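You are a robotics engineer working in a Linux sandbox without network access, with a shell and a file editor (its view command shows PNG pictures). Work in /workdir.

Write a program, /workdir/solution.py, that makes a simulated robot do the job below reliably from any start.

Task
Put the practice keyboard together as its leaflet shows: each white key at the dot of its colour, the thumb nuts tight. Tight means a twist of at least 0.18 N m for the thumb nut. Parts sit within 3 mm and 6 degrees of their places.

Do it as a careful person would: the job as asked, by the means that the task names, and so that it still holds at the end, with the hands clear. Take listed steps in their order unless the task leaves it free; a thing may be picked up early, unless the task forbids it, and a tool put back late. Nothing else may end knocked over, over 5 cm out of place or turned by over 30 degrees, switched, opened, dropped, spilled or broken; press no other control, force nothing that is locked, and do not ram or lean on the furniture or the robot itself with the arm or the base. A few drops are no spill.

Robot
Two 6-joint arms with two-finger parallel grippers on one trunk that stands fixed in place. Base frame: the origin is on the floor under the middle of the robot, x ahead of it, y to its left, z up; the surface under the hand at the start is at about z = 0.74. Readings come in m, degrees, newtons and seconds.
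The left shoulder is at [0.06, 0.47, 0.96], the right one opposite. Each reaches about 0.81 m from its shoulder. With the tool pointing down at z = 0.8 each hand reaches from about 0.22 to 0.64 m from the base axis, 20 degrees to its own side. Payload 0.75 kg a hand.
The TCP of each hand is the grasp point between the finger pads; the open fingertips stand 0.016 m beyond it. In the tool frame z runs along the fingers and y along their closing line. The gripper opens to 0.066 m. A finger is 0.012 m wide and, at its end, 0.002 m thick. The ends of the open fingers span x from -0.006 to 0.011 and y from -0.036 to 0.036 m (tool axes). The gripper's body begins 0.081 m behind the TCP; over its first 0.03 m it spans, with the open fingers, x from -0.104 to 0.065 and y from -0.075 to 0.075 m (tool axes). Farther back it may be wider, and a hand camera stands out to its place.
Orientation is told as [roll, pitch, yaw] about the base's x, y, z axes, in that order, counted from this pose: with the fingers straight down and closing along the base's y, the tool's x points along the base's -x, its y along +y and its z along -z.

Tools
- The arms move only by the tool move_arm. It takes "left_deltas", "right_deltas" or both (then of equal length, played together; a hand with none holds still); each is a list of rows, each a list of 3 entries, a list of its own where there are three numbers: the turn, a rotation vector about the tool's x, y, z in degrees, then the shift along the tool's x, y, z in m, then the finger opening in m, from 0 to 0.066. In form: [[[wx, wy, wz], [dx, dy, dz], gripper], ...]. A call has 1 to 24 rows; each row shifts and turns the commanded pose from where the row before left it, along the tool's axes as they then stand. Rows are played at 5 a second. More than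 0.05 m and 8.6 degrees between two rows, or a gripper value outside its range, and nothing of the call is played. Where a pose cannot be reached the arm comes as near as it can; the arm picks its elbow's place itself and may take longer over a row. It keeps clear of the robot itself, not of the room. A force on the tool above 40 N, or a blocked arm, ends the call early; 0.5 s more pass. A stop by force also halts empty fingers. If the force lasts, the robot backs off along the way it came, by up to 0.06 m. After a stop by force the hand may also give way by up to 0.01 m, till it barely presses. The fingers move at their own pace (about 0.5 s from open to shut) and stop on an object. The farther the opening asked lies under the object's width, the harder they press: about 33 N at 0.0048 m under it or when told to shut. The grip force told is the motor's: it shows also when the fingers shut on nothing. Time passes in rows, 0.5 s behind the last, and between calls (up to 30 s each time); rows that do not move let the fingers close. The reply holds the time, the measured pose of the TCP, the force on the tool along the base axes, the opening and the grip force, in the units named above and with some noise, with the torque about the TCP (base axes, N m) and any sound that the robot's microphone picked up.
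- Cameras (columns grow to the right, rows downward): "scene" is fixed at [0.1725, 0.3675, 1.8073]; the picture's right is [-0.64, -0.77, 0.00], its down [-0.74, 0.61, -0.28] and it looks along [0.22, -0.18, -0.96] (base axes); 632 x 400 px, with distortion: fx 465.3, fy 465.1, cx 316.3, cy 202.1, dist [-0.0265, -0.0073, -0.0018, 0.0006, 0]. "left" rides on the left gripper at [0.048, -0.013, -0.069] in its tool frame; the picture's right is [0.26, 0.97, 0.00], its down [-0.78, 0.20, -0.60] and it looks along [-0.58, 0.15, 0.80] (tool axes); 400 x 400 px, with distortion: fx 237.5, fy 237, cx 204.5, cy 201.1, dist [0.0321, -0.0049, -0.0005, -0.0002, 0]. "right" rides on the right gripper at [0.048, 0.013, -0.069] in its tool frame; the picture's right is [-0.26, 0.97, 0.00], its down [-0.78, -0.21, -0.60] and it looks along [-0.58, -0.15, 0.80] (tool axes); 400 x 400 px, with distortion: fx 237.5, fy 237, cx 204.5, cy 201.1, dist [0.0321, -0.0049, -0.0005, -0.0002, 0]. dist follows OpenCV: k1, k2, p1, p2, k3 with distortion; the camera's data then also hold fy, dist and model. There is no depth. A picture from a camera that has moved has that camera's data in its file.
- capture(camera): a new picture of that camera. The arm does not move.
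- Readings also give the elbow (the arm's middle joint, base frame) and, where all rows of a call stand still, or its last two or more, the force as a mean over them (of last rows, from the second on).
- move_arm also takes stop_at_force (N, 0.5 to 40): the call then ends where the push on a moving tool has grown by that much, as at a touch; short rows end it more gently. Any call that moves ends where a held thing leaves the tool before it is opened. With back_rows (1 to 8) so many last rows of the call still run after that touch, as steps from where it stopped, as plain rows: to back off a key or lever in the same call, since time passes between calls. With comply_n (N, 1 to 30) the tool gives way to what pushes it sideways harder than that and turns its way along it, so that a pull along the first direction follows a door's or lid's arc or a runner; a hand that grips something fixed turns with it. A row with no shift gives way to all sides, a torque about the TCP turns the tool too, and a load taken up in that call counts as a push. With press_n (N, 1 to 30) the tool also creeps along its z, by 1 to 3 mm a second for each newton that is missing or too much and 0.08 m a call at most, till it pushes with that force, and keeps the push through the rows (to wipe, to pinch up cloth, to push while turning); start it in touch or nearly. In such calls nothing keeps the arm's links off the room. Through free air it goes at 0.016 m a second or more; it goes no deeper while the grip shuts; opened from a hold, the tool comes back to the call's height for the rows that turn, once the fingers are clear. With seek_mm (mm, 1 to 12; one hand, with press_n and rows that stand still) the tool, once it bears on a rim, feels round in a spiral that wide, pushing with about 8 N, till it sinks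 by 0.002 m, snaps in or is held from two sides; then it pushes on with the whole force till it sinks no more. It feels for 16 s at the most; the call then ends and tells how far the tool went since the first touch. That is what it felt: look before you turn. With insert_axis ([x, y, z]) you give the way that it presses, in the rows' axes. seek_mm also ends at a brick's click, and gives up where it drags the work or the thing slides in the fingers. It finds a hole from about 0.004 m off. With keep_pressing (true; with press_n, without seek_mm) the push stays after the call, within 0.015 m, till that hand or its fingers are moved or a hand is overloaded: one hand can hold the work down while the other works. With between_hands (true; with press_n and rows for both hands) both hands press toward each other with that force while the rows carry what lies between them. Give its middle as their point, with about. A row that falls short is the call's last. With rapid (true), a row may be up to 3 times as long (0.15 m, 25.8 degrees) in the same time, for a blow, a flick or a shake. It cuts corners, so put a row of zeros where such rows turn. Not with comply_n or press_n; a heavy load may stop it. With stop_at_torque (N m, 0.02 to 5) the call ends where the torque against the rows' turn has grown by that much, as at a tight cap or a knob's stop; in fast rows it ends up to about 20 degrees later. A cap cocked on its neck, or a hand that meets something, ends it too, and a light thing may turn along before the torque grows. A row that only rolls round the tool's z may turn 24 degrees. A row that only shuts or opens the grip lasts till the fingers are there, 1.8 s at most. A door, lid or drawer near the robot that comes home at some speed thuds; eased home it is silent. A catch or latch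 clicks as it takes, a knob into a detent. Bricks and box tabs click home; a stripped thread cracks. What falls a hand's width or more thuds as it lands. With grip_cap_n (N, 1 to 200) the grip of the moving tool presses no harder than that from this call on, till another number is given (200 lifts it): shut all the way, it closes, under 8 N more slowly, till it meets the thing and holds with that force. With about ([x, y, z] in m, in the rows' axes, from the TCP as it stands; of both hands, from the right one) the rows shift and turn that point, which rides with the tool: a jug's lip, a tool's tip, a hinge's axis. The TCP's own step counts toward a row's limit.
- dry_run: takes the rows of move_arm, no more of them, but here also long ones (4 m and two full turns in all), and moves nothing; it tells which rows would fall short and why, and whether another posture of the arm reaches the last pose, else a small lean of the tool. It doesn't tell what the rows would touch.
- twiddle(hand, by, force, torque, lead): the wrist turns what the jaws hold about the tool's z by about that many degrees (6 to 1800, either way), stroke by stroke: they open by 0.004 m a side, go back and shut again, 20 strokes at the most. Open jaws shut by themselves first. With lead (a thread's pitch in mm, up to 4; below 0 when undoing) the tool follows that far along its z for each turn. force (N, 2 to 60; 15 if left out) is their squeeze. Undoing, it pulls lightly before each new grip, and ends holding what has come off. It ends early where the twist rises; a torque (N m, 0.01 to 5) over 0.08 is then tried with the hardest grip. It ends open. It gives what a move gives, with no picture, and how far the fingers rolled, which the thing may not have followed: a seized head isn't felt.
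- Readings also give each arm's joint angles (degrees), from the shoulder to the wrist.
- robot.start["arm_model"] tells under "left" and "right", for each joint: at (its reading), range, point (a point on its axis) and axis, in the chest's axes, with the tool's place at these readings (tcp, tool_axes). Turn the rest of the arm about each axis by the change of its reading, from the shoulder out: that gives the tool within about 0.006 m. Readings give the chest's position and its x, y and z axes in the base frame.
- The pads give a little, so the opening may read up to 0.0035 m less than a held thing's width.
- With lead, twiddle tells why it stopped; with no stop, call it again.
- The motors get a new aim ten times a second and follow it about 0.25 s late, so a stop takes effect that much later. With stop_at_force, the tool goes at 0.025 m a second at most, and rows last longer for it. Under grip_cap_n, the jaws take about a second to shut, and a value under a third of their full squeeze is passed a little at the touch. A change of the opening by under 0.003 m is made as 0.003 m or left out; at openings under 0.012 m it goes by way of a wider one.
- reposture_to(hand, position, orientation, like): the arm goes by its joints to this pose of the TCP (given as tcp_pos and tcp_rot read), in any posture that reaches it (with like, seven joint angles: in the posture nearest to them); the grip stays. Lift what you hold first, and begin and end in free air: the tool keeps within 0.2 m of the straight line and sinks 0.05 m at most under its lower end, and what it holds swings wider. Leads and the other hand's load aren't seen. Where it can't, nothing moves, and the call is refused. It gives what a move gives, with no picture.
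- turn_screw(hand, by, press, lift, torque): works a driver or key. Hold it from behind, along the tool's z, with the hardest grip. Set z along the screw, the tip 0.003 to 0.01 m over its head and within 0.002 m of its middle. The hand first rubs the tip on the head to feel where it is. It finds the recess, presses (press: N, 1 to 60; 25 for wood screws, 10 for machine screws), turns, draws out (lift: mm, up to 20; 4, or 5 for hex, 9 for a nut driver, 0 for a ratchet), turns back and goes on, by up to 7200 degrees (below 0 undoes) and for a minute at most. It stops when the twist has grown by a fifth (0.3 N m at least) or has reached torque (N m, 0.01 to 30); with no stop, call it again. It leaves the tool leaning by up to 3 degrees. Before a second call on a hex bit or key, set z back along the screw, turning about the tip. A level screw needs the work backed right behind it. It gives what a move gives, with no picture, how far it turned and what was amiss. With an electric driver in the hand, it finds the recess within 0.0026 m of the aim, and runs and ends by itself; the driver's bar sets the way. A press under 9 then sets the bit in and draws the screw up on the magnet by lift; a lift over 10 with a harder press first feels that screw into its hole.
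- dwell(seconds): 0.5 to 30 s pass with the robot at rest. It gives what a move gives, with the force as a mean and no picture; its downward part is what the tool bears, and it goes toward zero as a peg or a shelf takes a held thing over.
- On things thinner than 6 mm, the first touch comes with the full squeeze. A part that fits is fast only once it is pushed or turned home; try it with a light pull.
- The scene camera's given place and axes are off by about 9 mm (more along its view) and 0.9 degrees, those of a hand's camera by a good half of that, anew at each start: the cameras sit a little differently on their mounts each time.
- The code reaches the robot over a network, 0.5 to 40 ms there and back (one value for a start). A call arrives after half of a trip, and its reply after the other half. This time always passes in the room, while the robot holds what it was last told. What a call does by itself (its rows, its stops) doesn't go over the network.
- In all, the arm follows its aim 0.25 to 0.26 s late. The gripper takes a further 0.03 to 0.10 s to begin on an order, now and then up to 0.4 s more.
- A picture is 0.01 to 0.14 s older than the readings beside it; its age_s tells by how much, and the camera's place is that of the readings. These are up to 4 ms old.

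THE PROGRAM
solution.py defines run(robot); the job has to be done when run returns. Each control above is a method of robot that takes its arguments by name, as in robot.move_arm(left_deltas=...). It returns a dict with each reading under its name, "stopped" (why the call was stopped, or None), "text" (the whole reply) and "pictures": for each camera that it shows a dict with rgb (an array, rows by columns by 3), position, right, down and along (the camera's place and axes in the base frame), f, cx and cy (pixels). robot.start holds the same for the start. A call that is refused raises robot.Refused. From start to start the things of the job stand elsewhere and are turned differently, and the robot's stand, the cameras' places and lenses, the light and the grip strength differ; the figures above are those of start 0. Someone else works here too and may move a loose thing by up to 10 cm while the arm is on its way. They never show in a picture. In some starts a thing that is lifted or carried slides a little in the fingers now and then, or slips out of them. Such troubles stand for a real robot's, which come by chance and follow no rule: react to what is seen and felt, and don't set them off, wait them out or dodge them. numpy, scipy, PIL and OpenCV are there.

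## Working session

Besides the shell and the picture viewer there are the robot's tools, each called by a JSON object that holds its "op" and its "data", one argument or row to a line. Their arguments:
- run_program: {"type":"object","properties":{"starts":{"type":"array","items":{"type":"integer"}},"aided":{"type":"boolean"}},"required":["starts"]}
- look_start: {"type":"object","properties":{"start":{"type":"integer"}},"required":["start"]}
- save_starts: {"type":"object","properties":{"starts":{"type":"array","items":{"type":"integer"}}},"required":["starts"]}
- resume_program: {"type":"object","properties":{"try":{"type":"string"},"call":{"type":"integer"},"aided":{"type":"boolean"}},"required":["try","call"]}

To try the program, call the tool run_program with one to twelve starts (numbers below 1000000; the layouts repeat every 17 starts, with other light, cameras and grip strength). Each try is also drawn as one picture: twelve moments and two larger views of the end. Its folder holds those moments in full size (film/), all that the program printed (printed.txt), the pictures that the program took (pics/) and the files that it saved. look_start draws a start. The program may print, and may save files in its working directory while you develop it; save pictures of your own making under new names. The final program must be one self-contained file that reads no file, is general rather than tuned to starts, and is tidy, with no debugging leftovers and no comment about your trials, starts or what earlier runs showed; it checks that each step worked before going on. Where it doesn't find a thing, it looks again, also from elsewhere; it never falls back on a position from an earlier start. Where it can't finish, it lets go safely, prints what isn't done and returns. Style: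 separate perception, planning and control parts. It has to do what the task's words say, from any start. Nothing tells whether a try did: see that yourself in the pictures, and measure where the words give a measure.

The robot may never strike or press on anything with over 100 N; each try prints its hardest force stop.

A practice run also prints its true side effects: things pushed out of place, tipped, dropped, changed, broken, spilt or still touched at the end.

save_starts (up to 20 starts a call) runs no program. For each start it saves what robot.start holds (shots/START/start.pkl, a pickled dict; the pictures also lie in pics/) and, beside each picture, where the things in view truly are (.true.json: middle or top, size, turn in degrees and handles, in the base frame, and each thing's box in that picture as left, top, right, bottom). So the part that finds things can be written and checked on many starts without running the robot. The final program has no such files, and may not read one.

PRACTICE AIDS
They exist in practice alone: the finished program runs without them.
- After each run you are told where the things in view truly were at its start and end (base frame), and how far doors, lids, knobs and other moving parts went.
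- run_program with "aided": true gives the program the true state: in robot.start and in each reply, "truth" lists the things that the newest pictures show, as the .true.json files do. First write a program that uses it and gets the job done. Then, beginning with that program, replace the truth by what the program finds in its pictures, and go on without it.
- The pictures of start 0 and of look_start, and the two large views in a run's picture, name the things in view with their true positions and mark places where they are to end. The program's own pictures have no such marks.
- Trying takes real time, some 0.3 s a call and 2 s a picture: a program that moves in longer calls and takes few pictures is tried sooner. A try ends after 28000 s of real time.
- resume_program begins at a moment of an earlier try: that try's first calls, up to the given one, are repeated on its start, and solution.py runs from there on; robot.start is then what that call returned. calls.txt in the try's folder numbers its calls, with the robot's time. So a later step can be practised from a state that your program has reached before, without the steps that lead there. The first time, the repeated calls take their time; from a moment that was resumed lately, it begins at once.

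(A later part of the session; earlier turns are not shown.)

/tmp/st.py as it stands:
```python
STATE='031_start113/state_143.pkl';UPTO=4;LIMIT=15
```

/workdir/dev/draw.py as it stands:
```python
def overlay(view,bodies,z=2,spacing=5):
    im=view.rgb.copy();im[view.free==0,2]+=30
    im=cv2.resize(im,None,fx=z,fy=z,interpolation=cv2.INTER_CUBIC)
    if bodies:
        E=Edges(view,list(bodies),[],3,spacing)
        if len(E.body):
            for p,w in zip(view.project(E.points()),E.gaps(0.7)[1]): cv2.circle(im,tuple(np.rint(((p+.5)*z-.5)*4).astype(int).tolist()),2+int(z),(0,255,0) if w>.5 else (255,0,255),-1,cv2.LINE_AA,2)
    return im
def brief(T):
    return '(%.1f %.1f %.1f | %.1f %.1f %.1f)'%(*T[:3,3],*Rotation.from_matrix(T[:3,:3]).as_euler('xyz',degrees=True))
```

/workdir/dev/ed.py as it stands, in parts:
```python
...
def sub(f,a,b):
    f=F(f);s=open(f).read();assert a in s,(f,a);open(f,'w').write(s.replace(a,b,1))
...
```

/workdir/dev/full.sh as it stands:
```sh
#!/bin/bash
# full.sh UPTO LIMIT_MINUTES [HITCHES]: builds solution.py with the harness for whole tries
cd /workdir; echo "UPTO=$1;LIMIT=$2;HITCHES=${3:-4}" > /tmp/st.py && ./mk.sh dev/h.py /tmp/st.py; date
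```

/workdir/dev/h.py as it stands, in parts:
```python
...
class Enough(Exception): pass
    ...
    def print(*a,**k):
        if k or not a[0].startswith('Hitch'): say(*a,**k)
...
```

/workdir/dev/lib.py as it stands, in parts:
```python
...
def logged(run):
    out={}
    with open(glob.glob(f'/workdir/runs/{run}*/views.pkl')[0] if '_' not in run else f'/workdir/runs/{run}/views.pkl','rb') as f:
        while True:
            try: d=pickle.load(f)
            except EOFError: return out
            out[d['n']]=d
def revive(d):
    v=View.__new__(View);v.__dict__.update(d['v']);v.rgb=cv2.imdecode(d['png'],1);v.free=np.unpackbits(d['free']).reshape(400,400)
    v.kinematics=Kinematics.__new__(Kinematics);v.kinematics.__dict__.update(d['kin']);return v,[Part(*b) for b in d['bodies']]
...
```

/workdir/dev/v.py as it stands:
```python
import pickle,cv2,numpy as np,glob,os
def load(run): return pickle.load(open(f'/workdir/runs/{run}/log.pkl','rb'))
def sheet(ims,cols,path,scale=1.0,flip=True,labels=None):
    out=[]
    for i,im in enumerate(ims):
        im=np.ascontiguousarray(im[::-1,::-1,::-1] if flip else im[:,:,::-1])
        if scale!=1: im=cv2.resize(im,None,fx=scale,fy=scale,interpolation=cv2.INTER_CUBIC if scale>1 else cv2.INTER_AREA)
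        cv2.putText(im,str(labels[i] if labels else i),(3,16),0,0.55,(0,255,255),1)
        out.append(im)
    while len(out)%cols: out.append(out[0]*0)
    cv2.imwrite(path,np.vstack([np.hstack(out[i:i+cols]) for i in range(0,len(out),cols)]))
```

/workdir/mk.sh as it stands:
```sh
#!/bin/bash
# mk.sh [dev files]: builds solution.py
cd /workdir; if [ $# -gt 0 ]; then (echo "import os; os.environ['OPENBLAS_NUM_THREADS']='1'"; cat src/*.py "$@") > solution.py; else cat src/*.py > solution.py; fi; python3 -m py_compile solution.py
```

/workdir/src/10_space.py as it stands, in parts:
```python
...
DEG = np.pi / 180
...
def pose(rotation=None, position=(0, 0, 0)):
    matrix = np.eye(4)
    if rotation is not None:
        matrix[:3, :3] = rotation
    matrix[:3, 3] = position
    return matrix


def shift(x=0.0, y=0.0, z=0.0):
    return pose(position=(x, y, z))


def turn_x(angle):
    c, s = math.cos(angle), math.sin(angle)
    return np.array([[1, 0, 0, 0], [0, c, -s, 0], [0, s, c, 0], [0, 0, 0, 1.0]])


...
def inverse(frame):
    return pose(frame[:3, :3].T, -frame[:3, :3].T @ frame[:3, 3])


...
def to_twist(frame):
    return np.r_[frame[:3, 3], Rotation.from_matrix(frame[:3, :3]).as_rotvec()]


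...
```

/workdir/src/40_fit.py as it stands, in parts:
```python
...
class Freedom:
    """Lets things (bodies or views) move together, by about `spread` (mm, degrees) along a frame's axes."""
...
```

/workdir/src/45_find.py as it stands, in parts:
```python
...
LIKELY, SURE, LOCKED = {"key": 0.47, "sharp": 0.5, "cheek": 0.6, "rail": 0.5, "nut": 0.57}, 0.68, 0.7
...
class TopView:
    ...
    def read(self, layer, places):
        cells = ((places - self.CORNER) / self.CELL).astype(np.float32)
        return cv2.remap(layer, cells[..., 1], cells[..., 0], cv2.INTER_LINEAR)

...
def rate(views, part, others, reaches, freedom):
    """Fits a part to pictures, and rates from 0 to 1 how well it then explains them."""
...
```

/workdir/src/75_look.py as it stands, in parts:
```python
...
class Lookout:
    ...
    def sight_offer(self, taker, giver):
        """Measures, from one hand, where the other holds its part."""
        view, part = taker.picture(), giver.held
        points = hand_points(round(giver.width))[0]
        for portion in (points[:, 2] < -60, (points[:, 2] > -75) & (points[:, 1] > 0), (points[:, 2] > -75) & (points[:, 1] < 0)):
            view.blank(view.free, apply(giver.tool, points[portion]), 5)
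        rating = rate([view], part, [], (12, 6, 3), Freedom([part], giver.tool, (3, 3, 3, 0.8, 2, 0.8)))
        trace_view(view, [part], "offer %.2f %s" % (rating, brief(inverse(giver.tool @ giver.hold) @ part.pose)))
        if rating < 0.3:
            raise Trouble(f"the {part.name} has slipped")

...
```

View /workdir/pics/a.png

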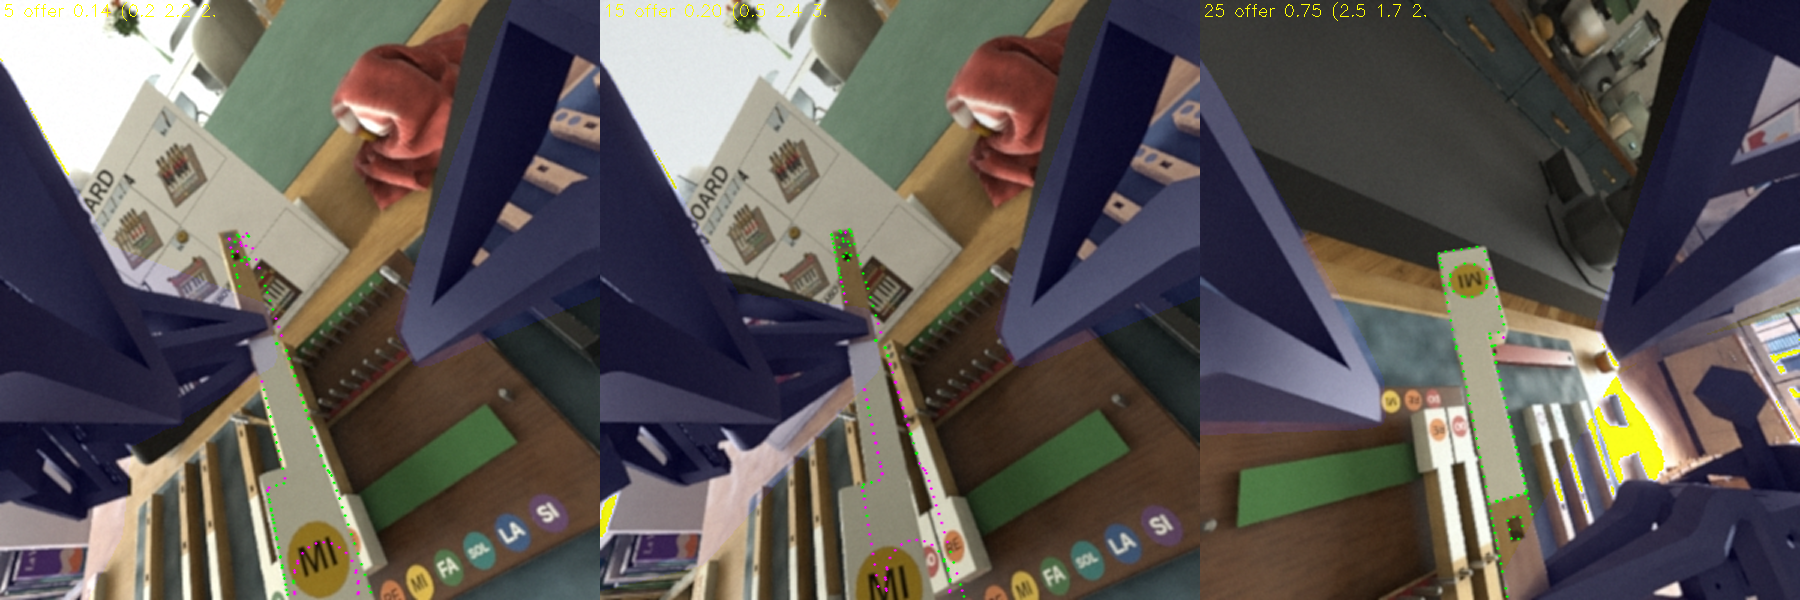

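```bash
cd /workdir && cat dev/ed.py && grep -n "def rate" -A22 src/45_find.py | head -80 && sed -n 1,60p dev/lib.py
```

```text
import glob
def F(f): return f if '/' in f else glob.glob('/workdir/src/%s*.py'%f)[0]
def sub(f,a,b):
    f=F(f);s=open(f).read();assert a in s,(f,a);open(f,'w').write(s.replace(a,b,1))
def span(f,a,z,b):
    f=F(f);s=open(f).read();i=s.index(a);j=s.index(z,i+1) if z else len(s);open(f,'w').write(s[:i]+b+s[j:])
def add(f,b): open(F(f),'a').write(b)
198:def rate(views, part, others, reaches, freedom):
199-    """Fits a part to pictures, and rates from 0 to 1 how well it then explains them."""
200-    places = [view.pose for view in views]
201-    near = [other for other in others if np.linalg.norm(other.middle - part.middle) < 190]
202-    freedoms = [freedom] + [Freedom([view], view.pose, (0.7, 0.7, 0.7, 0.15, 0.15, 0.15)) for view in views]
203-    support = fit_edges(views, [part], freedoms, near, reaches, spacing=3 if part.kind == "nut" else 6)[part]
204-    rating = support.rating * math.sqrt(colour_agreement(views, part, near))
205-    if part.kind == "key":
206-        rating *= 1 - white_surroundings(views, part, near)
207-    for view, place in zip(views, places):
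208-        view.pose = place
209-    return rating * (1.0 if part.pose[2, 2] > 0.8 else 0.93)
210-
211-
212:def rate_along(views, part, others):
213-    """Fits and rates a lying part; where that leaves a doubt, also from farther along its length."""
214-    start, rated = part.pose, []
215-    for along, reaches, doubt in [(0, (6, 3), 3), (0, (12, 6, 3), 12)] + [(along, (6, 3), 3) for along in (6, -6, 12, -12)]:
216-        part.pose = start @ shift(along)
217-        rated.append((rate(views, part, others, reaches, resting([part], doubt, doubt / 2, lift=1.2, tilt=0.3)), part.pose))
218-        if rated[-1][0] > SURE:
219-            break
220-    rating, part.pose = max(rated, key=lambda entry: entry[0])
221-    return rating
222-
223-
224-def identify(views, names, frame, others):
225-    """Which of these like things lies at a level frame, and how: flat, on another of its sides or propped up. (rating, part)"""
226-    sample = Part("re" if names[0] in NOTES and len(names) > 1 else names[0], frame)
227-    views, rated, middle = clearest_views(views, sample, 3), [(0.0, None)], shift(*sample.shape.middle)
228-    sides = {"nut": (2,), "cheek": (1,), "rail": (1,)}.get(sample.kind, (1, -1, 2))
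229-    level = [shift(y=aside) for aside in (0, 4, -4)] + [lying(sample.shape, quarters) for quarters in sides]
230-    propped = [shift(z=4) @ middle @ turn_x(roll * DEG) @ inverse(middle) for roll in (0, 18, -18)]
231-    for start, flat in [(start, True) for start in level] + [(start, False) for start in propped] if views else ():
232-        part = Part(sample.name, frame @ start)
233-        if rate(views, part, others, (9, 5), resting([part], 15, 6, *((1.5, 0.1) if flat else (9, 4)))) < 0.25:
234-            continue
# loads the program's sections + drawing helpers for offline work
import os; os.environ['OPENBLAS_NUM_THREADS']='1'
import sys,glob,json,time,pickle; sys.path.insert(0,'/workdir/dev')
from v import sheet,load
for f in sorted(glob.glob('/workdir/src/*.py')): exec(compile(open(f).read(),f,'exec'))
np.set_printoptions(precision=2,suppress=True,linewidth=200)
exec(open('/workdir/dev/draw.py').read())
def survey_data(run):
    D=load(run)
    class R: start=D['start']
    A={s:Arm(R,s) for s in('left','right')};V=[]
    for e in D['log']:
        v=View(e['p'],A[e['side']].kinematics,e['q'],A[e['side']].gain);v.hide_fingers(66,16);v.tag=e['tag'];v.side=e['side'];V.append(v)
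    return A,V
def truth(s): return json.load(open(f'/workdir/shots/{s%17}/pics/000_scene.true.json'))['things']
VERB=int(os.environ.get('VERB',0))
def trace(*a):
    if VERB: print(*a)
def compare(parts,s):
    T=truth(s);out=[]
    for p in parts:
        c=[t for t in T if p.name in t['name'].split()]
        if not c: out.append(f'{p.name}{p.middle.round()}');continue
        t=min(c,key=lambda t:np.linalg.norm(np.array(t['centre'])*1000-p.middle));d=p.middle-np.array(t['centre'])*1000
        out.append('%s %.0f,%.0f,%.0f/%.0f'%(p.name,*d,wrap(heading(p.pose)-(t['yaw']+90*(p.name!='rail'))*DEG)/DEG)+('' if p.pose[2,2]>.998 else ' T%.0f'%np.degrees(np.arccos(p.pose[2,2]))))
    print(len(parts),'; '.join(out))
def surveyed(s):
    A,V=survey_data(f'006_start{s}');(A['left'].gain[:],A['right'].gain[:]),el,er,C,P=pickle.load(open(f'/tmp/s1_{s}.pkl','rb'));A['left'].kinematics.errors=el;A['right'].kinematics.errors=er
    for v,(T,l) in zip(V,C): v.pose=T;v.locked=l;v.hide_fingers(66)
    return A,V,[Part(*p) for p in P]
PAL=np.array([(120,120,120),(40,70,130),(120,60,20),(230,190,110),(255,255,255),(0,0,0),(0,200,0),(255,0,0),(255,255,0)],float)
def topimg(top): return (np.einsum('kij,kc->ijc',np.array([top.odds[n] for n in SURFACES]),PAL)+60*~top.seen[...,None]).astype(np.uint8)
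def logged(run):
    out={}
    with open(glob.glob(f'/workdir/runs/{run}*/views.pkl')[0] if '_' not in run else f'/workdir/runs/{run}/views.pkl','rb') as f:
        while True:
            try: d=pickle.load(f)
            except EOFError: return out
            out[d['n']]=d
def revive(d):
    v=View.__new__(View);v.__dict__.update(d['v']);v.rgb=cv2.imdecode(d['png'],1);v.free=np.unpackbits(d['free']).reshape(400,400)
    v.kinematics=Kinematics.__new__(Kinematics);v.kinematics.__dict__.update(d['kin']);return v,[Part(*b) for b in d['bodies']]
def state(path):
    D=pickle.load(open('/workdir/runs/'+path,'rb'))
    class R: start=pickle.load(open('/workdir/shots/0/start.pkl','rb'));Refused=KeyError
    job=Assembly(R);b=job.bench
    for a,(k,d) in zip(job.arms,D['arms']): a.kinematics.__dict__.update(k);d.pop('servo',0);a.__dict__.update(d)
    b.bed=Part('bed',D['bed']);b.mat=D['mat'];b.loose=[Part(*p) for p in D['loose']];b.fitted=[Part(*p) for p in D['fitted']];return job
def states(run): return sorted(int(f.split('_')[-1][:-4]) for f in glob.glob(f'/workdir/runs/{run}/state_*.pkl'))
```

```bash
cd /workdir && cat > /tmp/e.py <<'EOF'
import sys; sys.path.insert(0,'/workdir/dev')
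from ed import *
sub('45','''def identify(views''','''def rate_aloft(view, part, tool):
    """Fits and rates a part that the other hand, at a tool pose, holds up; where that leaves a doubt, also from beside it."""
    start, rated = part.pose, []
    for along, aside in itertools.product((0, 6, -6), (0, 4, -4, 8, -8)):
        part.pose = start @ shift(along, aside)
        rated.append((rate([view], part, [], (8, 5, 3), Freedom([part], tool, (3, 3, 3, 0.8, 2, 0.8))), part.pose))
        if rated[-1][0] > SURE:
            break
    rating, part.pose = max(rated, key=lambda entry: entry[0])
    return rating


def identify(views''')
sub('75','''rate([view], part, [], (12, 6, 3), Freedom([part], giver.tool, (3, 3, 3, 0.8, 2, 0.8)))''','''rate_aloft(view, part, giver.tool)''')
EOF
python3 /tmp/e.py; cat > /tmp/t.py <<'EOF'
exec(open('/workdir/dev/lib.py').read())
L=logged('032_start113')
for n,g in ((5,112),(15,118),(25,143)):
    v,b=revive(L[n]);p=b[0];st=p.pose
    tool=p.pose@shift(g,11.5,9)@turn_x(90*DEG)
    t=time.time();r=rate_aloft(v,p,tool);print(n,r,to_twist(inverse(st)@p.pose)/[1,1,1,DEG,DEG,DEG],time.time()-t)
EOF
python3 /tmp/t.py
```

```text
5 0.3892318658564464 [ 6.03 -0.68 -0.99 -0.77 -0.48  1.59] 0.2897183895111084
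15 0.4402788240057512 [-0.12  8.58  0.94  0.43  0.24 -2.64] 0.28164148330688477
25 0.7488643325145995 [ 0.17 -0.03  0.12 -0.35  0.01 -0.07] 0.01857280731201172
```

```bash
cd /workdir && cp -r src old/src_ctx8a && dev/full.sh 99 100 6 && python3 -c "import ast;ast.parse(open('solution.py').read())" && rm -f /tmp/stop
```

```text
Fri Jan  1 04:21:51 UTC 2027
```

{"op": "run_program", "data": {
  "starts": [102,104,105,106,108,109,110,111,115,116,117,120]
}}

```text
start 102: the program ran to its end; ended at 1414 s after 774 calls; force stops 0; side effects: none; picture: runs/033_start102/film.png
truly, at the start (base frame, m): key bed middle [0.427, 0.189, 0.791], turned -90.0 degrees; do key middle [0.436, 0.516, 0.758], turned -90.0 degrees; re key middle [0.436, 0.387, 0.758], turned -90.0 degrees; mi key middle [0.435, 0.602, 0.758], turned -90.0 degrees; fa key middle [0.436, 0.344, 0.758], turned -90.0 degrees; sol key middle [0.436, 0.473, 0.758], turned -90.0 degrees; la key middle [0.436, 0.559, 0.758], turned -90.0 degrees; si key middle [0.436, 0.43, 0.758], turned -90.0 degrees; sharp key middle [0.451, 0.037, 0.763], turned -90.0 degrees; sharp key middle [0.451, -0.002, 0.763], turned -90.0 degrees; sharp key middle [0.451, -0.041, 0.763], turned -90.0 degrees; sharp key middle [0.522, -0.08, 0.763], turned -81.0 degrees; sharp key middle [0.451, -0.119, 0.763], turned -90.0 degrees; cheek block middle [0.438, -0.167, 0.767], turned -90.0 degrees; cheek block middle [0.317, -0.216, 0.767], turned -90.0 degrees; key stop rail middle [0.237, 0.36, 0.757], turned 86.0 degrees
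truly, at the end (base frame, m): key bed middle [0.428, 0.187, 0.791], turned -90.0 degrees; do key middle [0.438, 0.257, 0.785], turned -90.0 degrees; re key middle [0.438, 0.233, 0.785], turned -90.0 degrees; mi key middle [0.437, 0.21, 0.785], turned -90.0 degrees; fa key middle [0.438, 0.187, 0.785], turned -90.0 degrees; sol key middle [0.437, 0.163, 0.785], turned -90.0 degrees; la key middle [0.438, 0.14, 0.785], turned -90.0 degrees; si key middle [0.437, 0.116, 0.785], turned -90.0 degrees; sharp key middle [0.461, 0.247, 0.79], turned -90.0 degrees; sharp key middle [0.46, 0.219, 0.79], turned -90.0 degrees; sharp key middle [0.462, 0.178, 0.79], turned -91.0 degrees; sharp key middle [0.461, 0.125, 0.79], turned -91.0 degrees; sharp key middle [0.462, 0.151, 0.79], turned -90.0 degrees; cheek block middle [0.437, 0.089, 0.784], turned -90.0 degrees; cheek block middle [0.438, 0.284, 0.784], turned -90.0 degrees; key stop rail middle [0.477, 0.186, 0.81], turned 90.0 degrees
The keyboard is put together, and both nuts are tight.

start 104: the program ran to its end; ended at 1753 s after 972 calls; force stops 0; side effects: none; picture: runs/033_start104/film.png
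truly, at the start (base frame, m): key bed middle [0.531, 0.068, 0.791], turned -88.0 degrees; do key middle [0.53, 0.395, 0.758], turned -88.0 degrees; re key middle [0.535, 0.266, 0.758], turned -88.0 degrees; mi key middle [0.596, 0.496, 0.758], turned -99.0 degrees; fa key middle [0.536, 0.223, 0.758], turned -88.0 degrees; sol key middle [0.532, 0.352, 0.758], turned -88.0 degrees; la key middle [0.529, 0.438, 0.758], turned -88.0 degrees; si key middle [0.533, 0.309, 0.758], turned -88.0 degrees; sharp key middle [0.599, -0.085, 0.763], turned 93.0 degrees; sharp key middle [0.56, -0.123, 0.763], turned -88.0 degrees; sharp key middle [0.562, -0.162, 0.763], turned -88.0 degrees; sharp key middle [0.553, -0.192, 0.763], turned 95.0 degrees; sharp key middle [0.564, -0.24, 0.763], turned -88.0 degrees; cheek block middle [0.553, -0.288, 0.767], turned -88.0 degrees; cheek block middle [0.555, -0.341, 0.767], turned -88.0 degrees; key stop rail middle [0.32, 0.289, 0.757], turned -84.0 degrees
truly, at the end (base frame, m): key bed middle [0.529, 0.068, 0.791], turned -89.0 degrees; do key middle [0.538, 0.139, 0.785], turned -88.0 degrees; re key middle [0.538, 0.115, 0.785], turned -88.0 degrees; mi key middle [0.539, 0.092, 0.785], turned -88.0 degrees; fa key middle [0.539, 0.069, 0.785], turned -89.0 degrees; sol key middle [0.54, 0.045, 0.785], turned -89.0 degrees; la key middle [0.541, 0.021, 0.785], turned -88.0 degrees; si key middle [0.541, -0.003, 0.785], turned -88.0 degrees; sharp key middle [0.563, 0.007, 0.79], turned -89.0 degrees; sharp key middle [0.562, 0.034, 0.79], turned -89.0 degrees; sharp key middle [0.563, 0.061, 0.79], turned -89.0 degrees; sharp key middle [0.56, 0.13, 0.79], turned -89.0 degrees; sharp key middle [0.562, 0.102, 0.79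], turned -88.0 degrees; cheek block middle [0.541, -0.03, 0.784], turned -89.0 degrees; cheek block middle [0.537, 0.166, 0.784], turned -89.0 degrees; key stop rail middle [0.579, 0.07, 0.81], turned -89.0 degrees
The keyboard is put together, and both nuts are tight.

start 105: the program ran to its end; ended at 1401 s after 761 calls; force stops 0; side effects: none; picture: runs/033_start105/film.png
truly, at the start (base frame, m): key bed middle [0.448, -0.048, 0.791], turned -92.0 degrees; do key middle [0.468, 0.279, 0.758], turned -92.0 degrees; re key middle [0.464, 0.15, 0.758], turned -92.0 degrees; mi key middle [0.47, 0.365, 0.758], turned -92.0 degrees; fa key middle [0.463, 0.107, 0.758], turned -92.0 degrees; sol key middle [0.466, 0.236, 0.758], turned -92.0 degrees; la key middle [0.446, 0.327, 0.758], turned -90.0 degrees; si key middle [0.465, 0.193, 0.758], turned -92.0 degrees; sharp key middle [0.467, -0.2, 0.763], turned -92.0 degrees; sharp key middle [0.466, -0.239, 0.763], turned -92.0 degrees; sharp key middle [0.465, -0.278, 0.763], turned -92.0 degrees; sharp key middle [0.463, -0.317, 0.763], turned -92.0 degrees; sharp key middle [0.462, -0.356, 0.763], turned -92.0 degrees; cheek block middle [0.421, -0.407, 0.767], turned 90.0 degrees; cheek block middle [0.446, -0.457, 0.767], turned -92.0 degrees; key stop rail middle [0.245, 0.185, 0.757], turned -97.0 degrees
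truly, at the end (base frame, m): key bed middle [0.446, -0.05, 0.791], turned -93.0 degrees; do key middle [0.46, 0.02, 0.785], turned -93.0 degrees; re key middle [0.459, -0.003, 0.785], turned -93.0 degrees; mi key middle [0.458, -0.026, 0.785], turned -93.0 degrees; fa key middle [0.456, -0.05, 0.785], turned -93.0 degrees; sol key middle [0.454, -0.074, 0.785], turned -92.0 degrees; la key middle [0.454, -0.097, 0.785], turned -93.0 degrees; si key middle [0.454, -0.121, 0.785], turned -93.0 degrees; sharp key middle [0.477, -0.087, 0.79], turned -92.0 degrees; sharp key middle [0.479, -0.06, 0.79], turned -93.0 degrees; sharp key middle [0.48, -0.019, 0.79], turned -93.0 degrees; sharp key middle [0.481, 0.01, 0.79], turned -93.0 degrees; sharp key middle [0.476, -0.114, 0.79], turned -92.0 degrees; cheek block middle [0.46, 0.047, 0.784], turned -93.0 degrees; cheek block middle [0.452, -0.148, 0.784], turned -93.0 degrees; key stop rail middle [0.496, -0.051, 0.81], turned -93.0 degrees
The keyboard is put together, and both nuts are tight.

start 106: the program ran to its end; ended at 1134 s after 627 calls; force stops 0; side effects: none; picture: runs/033_start106/film.png
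truly, at the start (base frame, m): key bed middle [0.443, -0.01, 0.791], turned -92.0 degrees; do key middle [0.463, 0.317, 0.758], turned -92.0 degrees; re key middle [0.459, 0.188, 0.758], turned -92.0 degrees; mi key middle [0.465, 0.403, 0.758], turned -92.0 degrees; fa key middle [0.458, 0.145, 0.758], turned -92.0 degrees; sol key middle [0.461, 0.274, 0.758], turned -92.0 degrees; la key middle [0.464, 0.36, 0.758], turned -92.0 degrees; si key middle [0.46, 0.231, 0.758], turned -92.0 degrees; sharp key middle [0.462, -0.163, 0.763], turned -92.0 degrees; sharp key middle [0.461, -0.202, 0.763], turned -92.0 degrees; sharp key middle [0.46, -0.241, 0.763], turned -92.0 degrees; sharp key middle [0.496, -0.275, 0.763], turned -87.0 degrees; sharp key middle [0.458, -0.318, 0.763], turned -92.0 degrees; cheek block middle [0.443, -0.366, 0.767], turned -92.0 degrees; cheek block middle [0.442, -0.419, 0.767], turned -92.0 degrees; key stop rail middle [0.224, -0.014, 0.756], turned 96.0 degrees
truly, at the end (base frame, m): key bed middle [0.444, -0.01, 0.791], turned -91.0 degrees; do key middle [0.455, 0.06, 0.785], turned -91.0 degrees; re key middle [0.454, 0.037, 0.785], turned -91.0 degrees; mi key middle [0.455, 0.013, 0.785], turned -91.0 degrees; fa key middle [0.453, -0.011, 0.785], turned -91.0 degrees; sol key middle [0.454, -0.034, 0.785], turned -91.0 degrees; la key middle [0.453, -0.057, 0.785], turned -91.0 degrees; si key middle [0.453, -0.081, 0.785], turned -91.0 degrees; sharp key middle [0.477, -0.046, 0.79], turned -91.0 degrees; sharp key middle [0.477, -0.019, 0.79], turned -91.0 degrees; sharp key middle [0.478, 0.05, 0.79], turned -91.0 degrees; sharp key middle [0.476, -0.073, 0.79], turned -91.0 degrees; sharp key middle [0.477,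 0.022, 0.79], turned -92.0 degrees; cheek block middle [0.451, -0.108, 0.784], turned -91.0 degrees; cheek block middle [0.455, 0.087, 0.784], turned -92.0 degrees; key stop rail middle [0.223, -0.013, 0.755], turned 94.0 degrees
dev stop at rail

start 108: the program ran to its end; ended at 1536 s after 826 calls; force stops 0; side effects: none; picture: runs/033_start108/film.png
truly, at the start (base frame, m): key bed middle [0.449, 0.056, 0.791], turned -89.0 degrees; do key middle [0.455, 0.383, 0.758], turned -89.0 degrees; re key middle [0.457, 0.254, 0.758], turned -89.0 degrees; mi key middle [0.454, 0.469, 0.758], turned -89.0 degrees; fa key middle [0.457, 0.211, 0.758], turned -89.0 degrees; sol key middle [0.455, 0.34, 0.758], turned -89.0 degrees; la key middle [0.454, 0.426, 0.758], turned -89.0 degrees; si key middle [0.456, 0.297, 0.758], turned -89.0 degrees; sharp key middle [0.474, -0.096, 0.763], turned -89.0 degrees; sharp key middle [0.475, -0.135, 0.763], turned -89.0 degrees; sharp key middle [0.475, -0.174, 0.763], turned -89.0 degrees; sharp key middle [0.476, -0.213, 0.763], turned -89.0 degrees; sharp key middle [0.476, -0.252, 0.763], turned -89.0 degrees; cheek block middle [0.464, -0.3, 0.767], turned -89.0 degrees; cheek block middle [0.464, -0.353, 0.767], turned -89.0 degrees; key stop rail middle [0.288, 0.446, 0.757], turned 110.0 degrees
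truly, at the end (base frame, m): key bed middle [0.446, 0.054, 0.791], turned -86.0 degrees; do key middle [0.451, 0.125, 0.785], turned -87.0 degrees; re key middle [0.452, 0.101, 0.785], turned -87.0 degrees; mi key middle [0.454, 0.078, 0.785], turned -86.0 degrees; fa key middle [0.456, 0.054, 0.785], turned -87.0 degrees; sol key middle [0.458, 0.031, 0.785], turned -87.0 degrees; la key middle [0.459, 0.007, 0.785], turned -86.0 degrees; si key middle [0.461, -0.016, 0.785], turned -86.0 degrees; sharp key middle [0.483, -0.006, 0.79], turned -87.0 degrees; sharp key middle [0.48, 0.021, 0.79], turned -87.0 degrees; sharp key middle [0.479, 0.047, 0.79], turned -86.0 degrees; sharp key middle [0.475, 0.116, 0.79], turned -86.0 degrees; sharp key middle [0.478, 0.089, 0.79], turned -86.0 degrees; cheek block middle [0.462, -0.044, 0.784], turned -86.0 degrees; cheek block middle [0.45, 0.152, 0.784], turned -86.0 degrees; key stop rail middle [0.496, 0.057, 0.81], turned 94.0 degrees
The keyboard is put together, and both nuts are tight.

start 109: the program ran to its end; ended at 1645 s after 812 calls; force stops 0; side effects: none; picture: runs/033_start109/film.png
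truly, at the start (base frame, m): key bed middle [0.446, 0.018, 0.791], turned -99.0 degrees; do key middle [0.561, 0.348, 0.758], turned -92.0 degrees; re key middle [0.557, 0.219, 0.758], turned -92.0 degrees; mi key middle [0.563, 0.434, 0.758], turned -92.0 degrees; fa key middle [0.556, 0.176, 0.758], turned -92.0 degrees; sol key middle [0.56, 0.305, 0.758], turned -92.0 degrees; la key middle [0.562, 0.391, 0.758], turned -92.0 degrees; si key middle [0.559, 0.262, 0.758], turned -92.0 degrees; sharp key middle [0.56, -0.132, 0.763], turned -92.0 degrees; sharp key middle [0.559, -0.171, 0.763], turned -92.0 degrees; sharp key middle [0.558, -0.21, 0.763], turned -92.0 degrees; sharp key middle [0.557, -0.249, 0.763], turned -92.0 degrees; sharp key middle [0.556, -0.288, 0.763], turned -92.0 degrees; cheek block middle [0.541, -0.335, 0.767], turned -92.0 degrees; cheek block middle [0.54, -0.388, 0.767], turned -92.0 degrees; key stop rail middle [0.349, 0.361, 0.757], turned 82.0 degrees
truly, at the end (base frame, m): key bed middle [0.446, 0.018, 0.791], turned -99.0 degrees; do key middle [0.468, 0.086, 0.785], turned -100.0 degrees; re key middle [0.465, 0.063, 0.785], turned -100.0 degrees; mi key middle [0.46, 0.04, 0.785], turned -100.0 degrees; fa key middle [0.456, 0.016, 0.785], turned -99.0 degrees; sol key middle [0.452, -0.007, 0.785], turned -99.0 degrees; la key middle [0.447, -0.03, 0.785], turned -99.0 degrees; si key middle [0.444, -0.053, 0.785], turned -99.0 degrees; sharp key middle [0.464, 0.268, 0.763], turned -92.0 degrees; sharp key middle [0.496, -0.015, 0.805], turned -99.0 degrees; sharp key middle [0.485, 0.045, 0.79], turned -100.0 degrees; sharp key middle [0.372, -0.152, 0.755], turned 49.0 degrees; cheek block middle [0.542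, -0.335, 0.767], turned -92.0 degrees; cheek block middle [0.54, -0.388, 0.767], turned -92.0 degrees; key stop rail middle [0.35, 0.361, 0.757], turned 82.0 degrees; thumb nut middle [0.346, -0.207, 0.756], turned 7.0 degrees
dev stop at sharp

start 110: the program ran to its end; ended at 1468 s after 784 calls; force stops 0; side effects: none; picture: runs/033_start110/film.png
truly, at the start (base frame, m): key bed middle [0.437, 0.025, 0.791], turned -90.0 degrees; do key middle [0.445, 0.352, 0.758], turned -90.0 degrees; re key middle [0.446, 0.223, 0.758], turned -90.0 degrees; mi key middle [0.444, 0.438, 0.758], turned -90.0 degrees; fa key middle [0.446, 0.18, 0.758], turned -90.0 degrees; sol key middle [0.445, 0.309, 0.758], turned -90.0 degrees; la key middle [0.445, 0.395, 0.758], turned -90.0 degrees; si key middle [0.446, 0.266, 0.758], turned -90.0 degrees; sharp key middle [0.461, -0.127, 0.763], turned -90.0 degrees; sharp key middle [0.452, -0.161, 0.763], turned -89.0 degrees; sharp key middle [0.462, -0.205, 0.763], turned -90.0 degrees; sharp key middle [0.462, -0.244, 0.763], turned -90.0 degrees; sharp key middle [0.463, -0.283, 0.763], turned -90.0 degrees; cheek block middle [0.47, -0.33, 0.767], turned 82.0 degrees; cheek block middle [0.519, -0.392, 0.767], turned 90.0 degrees; key stop rail middle [0.218, 0.097, 0.756], turned -99.0 degrees
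truly, at the end (base frame, m): key bed middle [0.436, 0.023, 0.791], turned -91.0 degrees; do key middle [0.447, 0.093, 0.785], turned -91.0 degrees; re key middle [0.446, 0.069, 0.785], turned -90.0 degrees; mi key middle [0.447, 0.046, 0.785], turned -90.0 degrees; fa key middle [0.447, 0.022, 0.785], turned -91.0 degrees; sol key middle [0.446, -0.001, 0.785], turned -91.0 degrees; la key middle [0.446, -0.025, 0.785], turned -91.0 degrees; si key middle [0.446, -0.048, 0.785], turned -91.0 degrees; sharp key middle [0.469, -0.013, 0.79], turned -91.0 degrees; sharp key middle [0.469, 0.014, 0.79], turned -91.0 degrees; sharp key middle [0.471, 0.083, 0.79], turned -91.0 degrees; sharp key middle [0.469, 0.055, 0.79], turned -91.0 degrees; sharp key middle [0.468, -0.04, 0.79], turned -91.0 degrees; cheek block middle [0.447, 0.12, 0.784], turned -91.0 degrees; cheek block middle [0.444, -0.076, 0.784], turned -91.0 degrees; key stop rail middle [0.485, 0.022, 0.81], turned -91.0 degrees
The keyboard is put together, and both nuts are tight.

start 111: the program ran to its end; ended at 1784 s after 945 calls; force stops 0; side effects: none; picture: runs/033_start111/film.png
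truly, at the start (base frame, m): key bed middle [0.428, -0.013, 0.791], turned -88.0 degrees; do key middle [0.429, 0.314, 0.758], turned -88.0 degrees; re key middle [0.433, 0.185, 0.758], turned -88.0 degrees; mi key middle [0.441, 0.402, 0.758], turned -89.0 degrees; fa key middle [0.434, 0.142, 0.758], turned -88.0 degrees; sol key middle [0.431, 0.271, 0.758], turned -88.0 degrees; la key middle [0.428, 0.357, 0.758], turned -88.0 degrees; si key middle [0.432, 0.228, 0.758], turned -88.0 degrees; sharp key middle [0.456, -0.164, 0.763], turned -88.0 degrees; sharp key middle [0.457, -0.203, 0.763], turned -88.0 degrees; sharp key middle [0.433, -0.242, 0.763], turned -86.0 degrees; sharp key middle [0.459, -0.281, 0.763], turned -88.0 degrees; sharp key middle [0.46, -0.32, 0.763], turned -88.0 degrees; cheek block middle [0.448, -0.369, 0.767], turned -88.0 degrees; cheek block middle [0.45, -0.422, 0.767], turned -88.0 degrees; key stop rail middle [0.25, 0.235, 0.757], turned 103.0 degrees
truly, at the end (base frame, m): key bed middle [0.43, -0.012, 0.791], turned -88.0 degrees; do key middle [0.438, 0.059, 0.785], turned -89.0 degrees; re key middle [0.439, 0.035, 0.785], turned -89.0 degrees; mi key middle [0.439, 0.012, 0.785], turned -88.0 degrees; fa key middle [0.44, -0.011, 0.785], turned -89.0 degrees; sol key middle [0.44, -0.035, 0.785], turned -88.0 degrees; la key middle [0.441, -0.058, 0.785], turned -89.0 degrees; si key middle [0.442, -0.082, 0.785], turned -89.0 degrees; sharp key middle [0.464, -0.073, 0.79], turned -89.0 degrees; sharp key middle [0.464, -0.019, 0.79], turned -88.0 degrees; sharp key middle [0.464, -0.046, 0.79], turned -88.0 degrees; sharp key middle [0.461, 0.022, 0.79], turned -89.0 degrees; sharp key middle [0.46, 0.05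, 0.79], turned -88.0 degrees; cheek block middle [0.442, -0.11, 0.784], turned -88.0 degrees; cheek block middle [0.436, 0.086, 0.784], turned -89.0 degrees; key stop rail middle [0.48, -0.01, 0.81], turned -88.0 degrees
The keyboard is put together, and both nuts are tight.

start 115: the program ran to its end; ended at 1758 s after 956 calls; force stops 0; side effects: none; picture: runs/033_start115/film.png
truly, at the start (base frame, m): key bed middle [0.486, 0.07, 0.791], turned -89.0 degrees; do key middle [0.49, 0.397, 0.758], turned -89.0 degrees; re key middle [0.492, 0.268, 0.758], turned -89.0 degrees; mi key middle [0.488, 0.483, 0.758], turned -89.0 degrees; fa key middle [0.493, 0.225, 0.758], turned -89.0 degrees; sol key middle [0.49, 0.354, 0.758], turned -89.0 degrees; la key middle [0.489, 0.44, 0.758], turned -89.0 degrees; si key middle [0.491, 0.311, 0.758], turned -89.0 degrees; sharp key middle [0.512, -0.081, 0.763], turned -89.0 degrees; sharp key middle [0.517, -0.109, 0.763], turned 91.0 degrees; sharp key middle [0.513, -0.159, 0.763], turned -89.0 degrees; sharp key middle [0.514, -0.198, 0.763], turned -89.0 degrees; sharp key middle [0.515, -0.237, 0.763], turned -89.0 degrees; cheek block middle [0.503, -0.286, 0.767], turned -89.0 degrees; cheek block middle [0.504, -0.339, 0.767], turned -89.0 degrees; key stop rail middle [0.28, 0.332, 0.757], turned 107.0 degrees
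truly, at the end (base frame, m): key bed middle [0.486, 0.07, 0.791], turned -89.0 degrees; do key middle [0.496, 0.141, 0.785], turned -89.0 degrees; re key middle [0.496, 0.118, 0.785], turned -89.0 degrees; mi key middle [0.495, 0.094, 0.785], turned -90.0 degrees; fa key middle [0.496, 0.071, 0.785], turned -90.0 degrees; sol key middle [0.497, 0.048, 0.785], turned -90.0 degrees; la key middle [0.498, 0.023, 0.785], turned -89.0 degrees; si key middle [0.497, 0.0, 0.785], turned -89.0 degrees; sharp key middle [0.52, 0.035, 0.79], turned -89.0 degrees; sharp key middle [0.521, 0.009, 0.79], turned -89.0 degrees; sharp key middle [0.519, 0.063, 0.79], turned -89.0 degrees; sharp key middle [0.519, 0.132, 0.79], turned -89.0 degrees; sharp key middle [0.518, 0.104, 0.79], turned -90.0 degrees; cheek block middle [0.495, 0.168, 0.784], turned -89.0 degrees; cheek block middle [0.498, -0.028, 0.784], turned -89.0 degrees; key stop rail middle [0.536, 0.071, 0.81], turned -89.0 degrees
Not done: tighten the nut.

start 116: the program ran to its end; ended at 1464 s after 775 calls; force stops 0; side effects: none; picture: runs/033_start116/film.png
truly, at the start (base frame, m): key bed middle [0.49, 0.012, 0.791], turned -88.0 degrees; do key middle [0.489, 0.339, 0.758], turned -88.0 degrees; re key middle [0.493, 0.21, 0.758], turned -88.0 degrees; mi key middle [0.486, 0.425, 0.758], turned -88.0 degrees; fa key middle [0.495, 0.167, 0.758], turned -88.0 degrees; sol key middle [0.49, 0.296, 0.758], turned -88.0 degrees; la key middle [0.487, 0.382, 0.758], turned -88.0 degrees; si key middle [0.492, 0.253, 0.758], turned -88.0 degrees; sharp key middle [0.518, -0.14, 0.763], turned -88.0 degrees; sharp key middle [0.52, -0.179, 0.763], turned -88.0 degrees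; sharp key middle [0.471, -0.215, 0.763], turned -88.0 degrees; sharp key middle [0.522, -0.256, 0.763], turned -88.0 degrees; sharp key middle [0.524, -0.295, 0.763], turned -88.0 degrees; cheek block middle [0.512, -0.344, 0.767], turned -88.0 degrees; cheek block middle [0.514, -0.397, 0.767], turned -88.0 degrees; key stop rail middle [0.292, 0.326, 0.757], turned 72.0 degrees
truly, at the end (base frame, m): key bed middle [0.492, 0.01, 0.791], turned -89.0 degrees; do key middle [0.501, 0.08, 0.785], turned -89.0 degrees; re key middle [0.502, 0.057, 0.785], turned -89.0 degrees; mi key middle [0.501, 0.033, 0.785], turned -89.0 degrees; fa key middle [0.502, 0.01, 0.785], turned -89.0 degrees; sol key middle [0.503, -0.013, 0.785], turned -90.0 degrees; la key middle [0.502, -0.037, 0.785], turned -90.0 degrees; si key middle [0.504, -0.06, 0.785], turned -89.0 degrees; sharp key middle [0.526, -0.025, 0.79], turned -89.0 degrees; sharp key middle [0.526, 0.002, 0.79], turned -89.0 degrees; sharp key middle [0.524, 0.071, 0.79], turned -89.0 degrees; sharp key middle [0.526, -0.052, 0.79], turned -89.0 degrees; sharp key middle [0.525, 0.043, 0.79], turned -89.0 degrees; cheek block middle [0.501, 0.108, 0.784], turned -89.0 degrees; cheek block middle [0.503, -0.088, 0.784], turned -89.0 degrees; key stop rail middle [0.542, 0.011, 0.81], turned 91.0 degrees
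Not done: tighten the nut.

start 117: the program ran to its end; ended at 1480 s after 797 calls; force stops 0; side effects: none; picture: runs/033_start117/film.png
truly, at the start (base frame, m): key bed middle [0.483, 0.158, 0.791], turned -90.0 degrees; do key middle [0.492, 0.485, 0.758], turned -90.0 degrees; re key middle [0.492, 0.356, 0.758], turned -90.0 degrees; mi key middle [0.491, 0.571, 0.758], turned -90.0 degrees; fa key middle [0.492, 0.313, 0.758], turned -90.0 degrees; sol key middle [0.492, 0.442, 0.758], turned -90.0 degrees; la key middle [0.491, 0.528, 0.758], turned -90.0 degrees; si key middle [0.492, 0.399, 0.758], turned -90.0 degrees; sharp key middle [0.507, 0.006, 0.763], turned -90.0 degrees; sharp key middle [0.507, -0.033, 0.763], turned -90.0 degrees; sharp key middle [0.507, -0.072, 0.763], turned -90.0 degrees; sharp key middle [0.508, -0.111, 0.763], turned -90.0 degrees; sharp key middle [0.508, -0.15, 0.763], turned -90.0 degrees; cheek block middle [0.495, -0.198, 0.767], turned -90.0 degrees; cheek block middle [0.497, -0.264, 0.767], turned -79.0 degrees; key stop rail middle [0.317, 0.534, 0.757], turned 101.0 degrees
truly, at the end (base frame, m): key bed middle [0.486, 0.158, 0.791], turned -90.0 degrees; do key middle [0.496, 0.229, 0.785], turned -90.0 degrees; re key middle [0.497, 0.205, 0.785], turned -90.0 degrees; mi key middle [0.495, 0.181, 0.785], turned -89.0 degrees; fa key middle [0.496, 0.158, 0.785], turned -89.0 degrees; sol key middle [0.495, 0.135, 0.785], turned -90.0 degrees; la key middle [0.497, 0.112, 0.785], turned -90.0 degrees; si key middle [0.497, 0.088, 0.785], turned -90.0 degrees; sharp key middle [0.519, 0.22, 0.79], turned -90.0 degrees; sharp key middle [0.519, 0.191, 0.79], turned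 -89.0 degrees; sharp key middle [0.52, 0.096, 0.79], turned -89.0 degrees; sharp key middle [0.52, 0.123, 0.79], turned -89.0 degrees; sharp key middle [0.519, 0.15, 0.79], turned -90.0 degrees; cheek block middle [0.496, 0.255, 0.784], turned -90.0 degrees; cheek block middle [0.497, 0.061, 0.784], turned -89.0 degrees; key stop rail middle [0.536, 0.159, 0.81], turned -90.0 degrees
The keyboard is put together, and both nuts are tight.

start 120: the program ran to its end; ended at 1552 s after 850 calls; force stops 0; side effects: none; picture: runs/033_start120/film.png
truly, at the start (base frame, m): key bed middle [0.43, 0.1, 0.791], turned -90.0 degrees; do key middle [0.44, 0.427, 0.758], turned -90.0 degrees; re key middle [0.44, 0.298, 0.758], turned -90.0 degrees; mi key middle [0.481, 0.516, 0.758], turned 84.0 degrees; fa key middle [0.44, 0.255, 0.758], turned -90.0 degrees; sol key middle [0.44, 0.384, 0.758], turned -90.0 degrees; la key middle [0.44, 0.47, 0.758], turned -90.0 degrees; si key middle [0.44, 0.341, 0.758], turned -90.0 degrees; sharp key middle [0.515, -0.052, 0.763], turned -97.0 degrees; sharp key middle [0.453, -0.091, 0.763], turned -90.0 degrees; sharp key middle [0.489, -0.133, 0.763], turned 84.0 degrees; sharp key middle [0.453, -0.169, 0.763], turned -90.0 degrees; sharp key middle [0.453, -0.208, 0.763], turned -90.0 degrees; cheek block middle [0.44, -0.256, 0.767], turned -90.0 degrees; cheek block middle [0.311, -0.32, 0.767], turned -94.0 degrees; key stop rail middle [0.265, 0.239, 0.757], turned -94.0 degrees
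truly, at the end (base frame, m): key bed middle [0.433, 0.105, 0.791], turned -89.0 degrees; do key middle [0.441, 0.175, 0.785], turned -89.0 degrees; re key middle [0.441, 0.152, 0.785], turned -89.0 degrees; mi key middle [0.442, 0.128, 0.785], turned -89.0 degrees; fa key middle [0.442, 0.105, 0.785], turned -89.0 degrees; sol key middle [0.442, 0.082, 0.785], turned -89.0 degrees; la key middle [0.443, 0.058, 0.785], turned -89.0 degrees; si key middle [0.445, 0.034, 0.785], turned -89.0 degrees; sharp key middle [0.464, 0.167, 0.79], turned -89.0 degrees; sharp key middle [0.467, 0.07, 0.79], turned -89.0 degrees; sharp key middle [0.467, 0.043, 0.79], turned -89.0 degrees; sharp key middle [0.465, 0.097, 0.79], turned -89.0 degrees; sharp key middle [0.464, 0.138, 0.79], turned -89.0 degrees; cheek block middle [0.443, 0.007, 0.784], turned -89.0 degrees; cheek block middle [0.441, 0.202, 0.784], turned -89.0 degrees; key stop rail middle [0.483, 0.105, 0.81], turned -89.0 degrees
The keyboard is put together, and both nuts are tight.
```

```bash
cd /workdir; for s in 102 104 105 106 108 109 110 111 115 116 117 120; do echo "== $s"; grep "HITCH\|END\|CRASH" runs/033_start$s/trace.txt | cut -c1-150; done; df -h /workdir | tail -1
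```

```text
== 102
774 1414s END real 2964 cpu 131
== 104
147 265s HITCH fit the fingers do not get down to the fa
972 1753s END real 3531 cpu 141
== 105
198 343s HITCH fit the fingers do not get down to the sol
761 1401s END real 2885 cpu 99
== 106
149 264s HITCH fit the left arm did not get through
281 515s HITCH fit the si is not where it was
569 1002s HITCH fit the rail is not where it was
585 1039s HITCH fit the rail is not where it was
595 1062s HITCH fit no hand can get at the rail
603 1080s HITCH fit no hand can get at the rail
611 1098s HITCH fit no hand can get at the rail
619 1116s HITCH fit no hand can get at the rail
627 1134s END real 1974 cpu 165
== 108
269 450s HITCH fit the sharp has slipped
651 1125s HITCH tighten the hand does not get round the nut
675 1168s HITCH tighten the hand does not get round the nut
691 1204s HITCH tighten the hand does not get round the nut
826 1536s END real 3380 cpu 122
== 109
314 525s HITCH fit the left arm did not get through
386 664s HITCH fit the right arm did not get through
445 806s HITCH fit the right arm did not get through
556 1068s HITCH fit the sharp does not find its pin
646 1301s HITCH fit the sharp does not find its pin
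730 1459s HITCH fit the sharp does not find its pin
790 1593s HITCH fit the sharp does not find its pin
812 1645s END real 3077 cpu 393
== 110
490 814s HITCH fit no hand can get at the rail
511 864s HITCH fit the rail sits askew in the fingers
784 1468s END real 3006 cpu 135
== 111
71 147s HITCH fit the do is not where it was
144 267s HITCH fit the mi has slipped
193 358s HITCH fit the mi is not in its seat
552 975s HITCH fit the cheek does not go down
821 1517s HITCH fit the nut does not go down its stud
945 1784s END real 3841 cpu 180
== 115
69 135s HITCH fit the fingers do not get down to the do
169 289s HITCH fit the fa has slipped
581 997s HITCH fit the cheek does not go down
647 1126s HITCH fit the cheek has slipped
905 1625s HITCH tighten the nut is not where it was
921 1666s HITCH tighten the nut is not where it was
936 1706s HITCH tighten the nut is not where it was
948 1738s HITCH tighten the nut is not where it was
956 1758s END real 3368 cpu 135
== 116
630 1092s HITCH tighten the nut is not where it was
728 1331s HITCH tighten the nut is not where it was
741 1369s HITCH tighten the nut is not where it was
755 1407s HITCH tighten the nut is not where it was
767 1442s HITCH tighten the nut is not where it was
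775 1464s END real 2713 cpu 111
== 117
797 1480s END real 3080 cpu 107
== 120
174 300s HITCH fit the sol is not where it was
732 1282s HITCH tighten the nut is not where it was
850 1552s END real 3415 cpu 115
/dev/vda        252G  4.8G   77G   6% /
```

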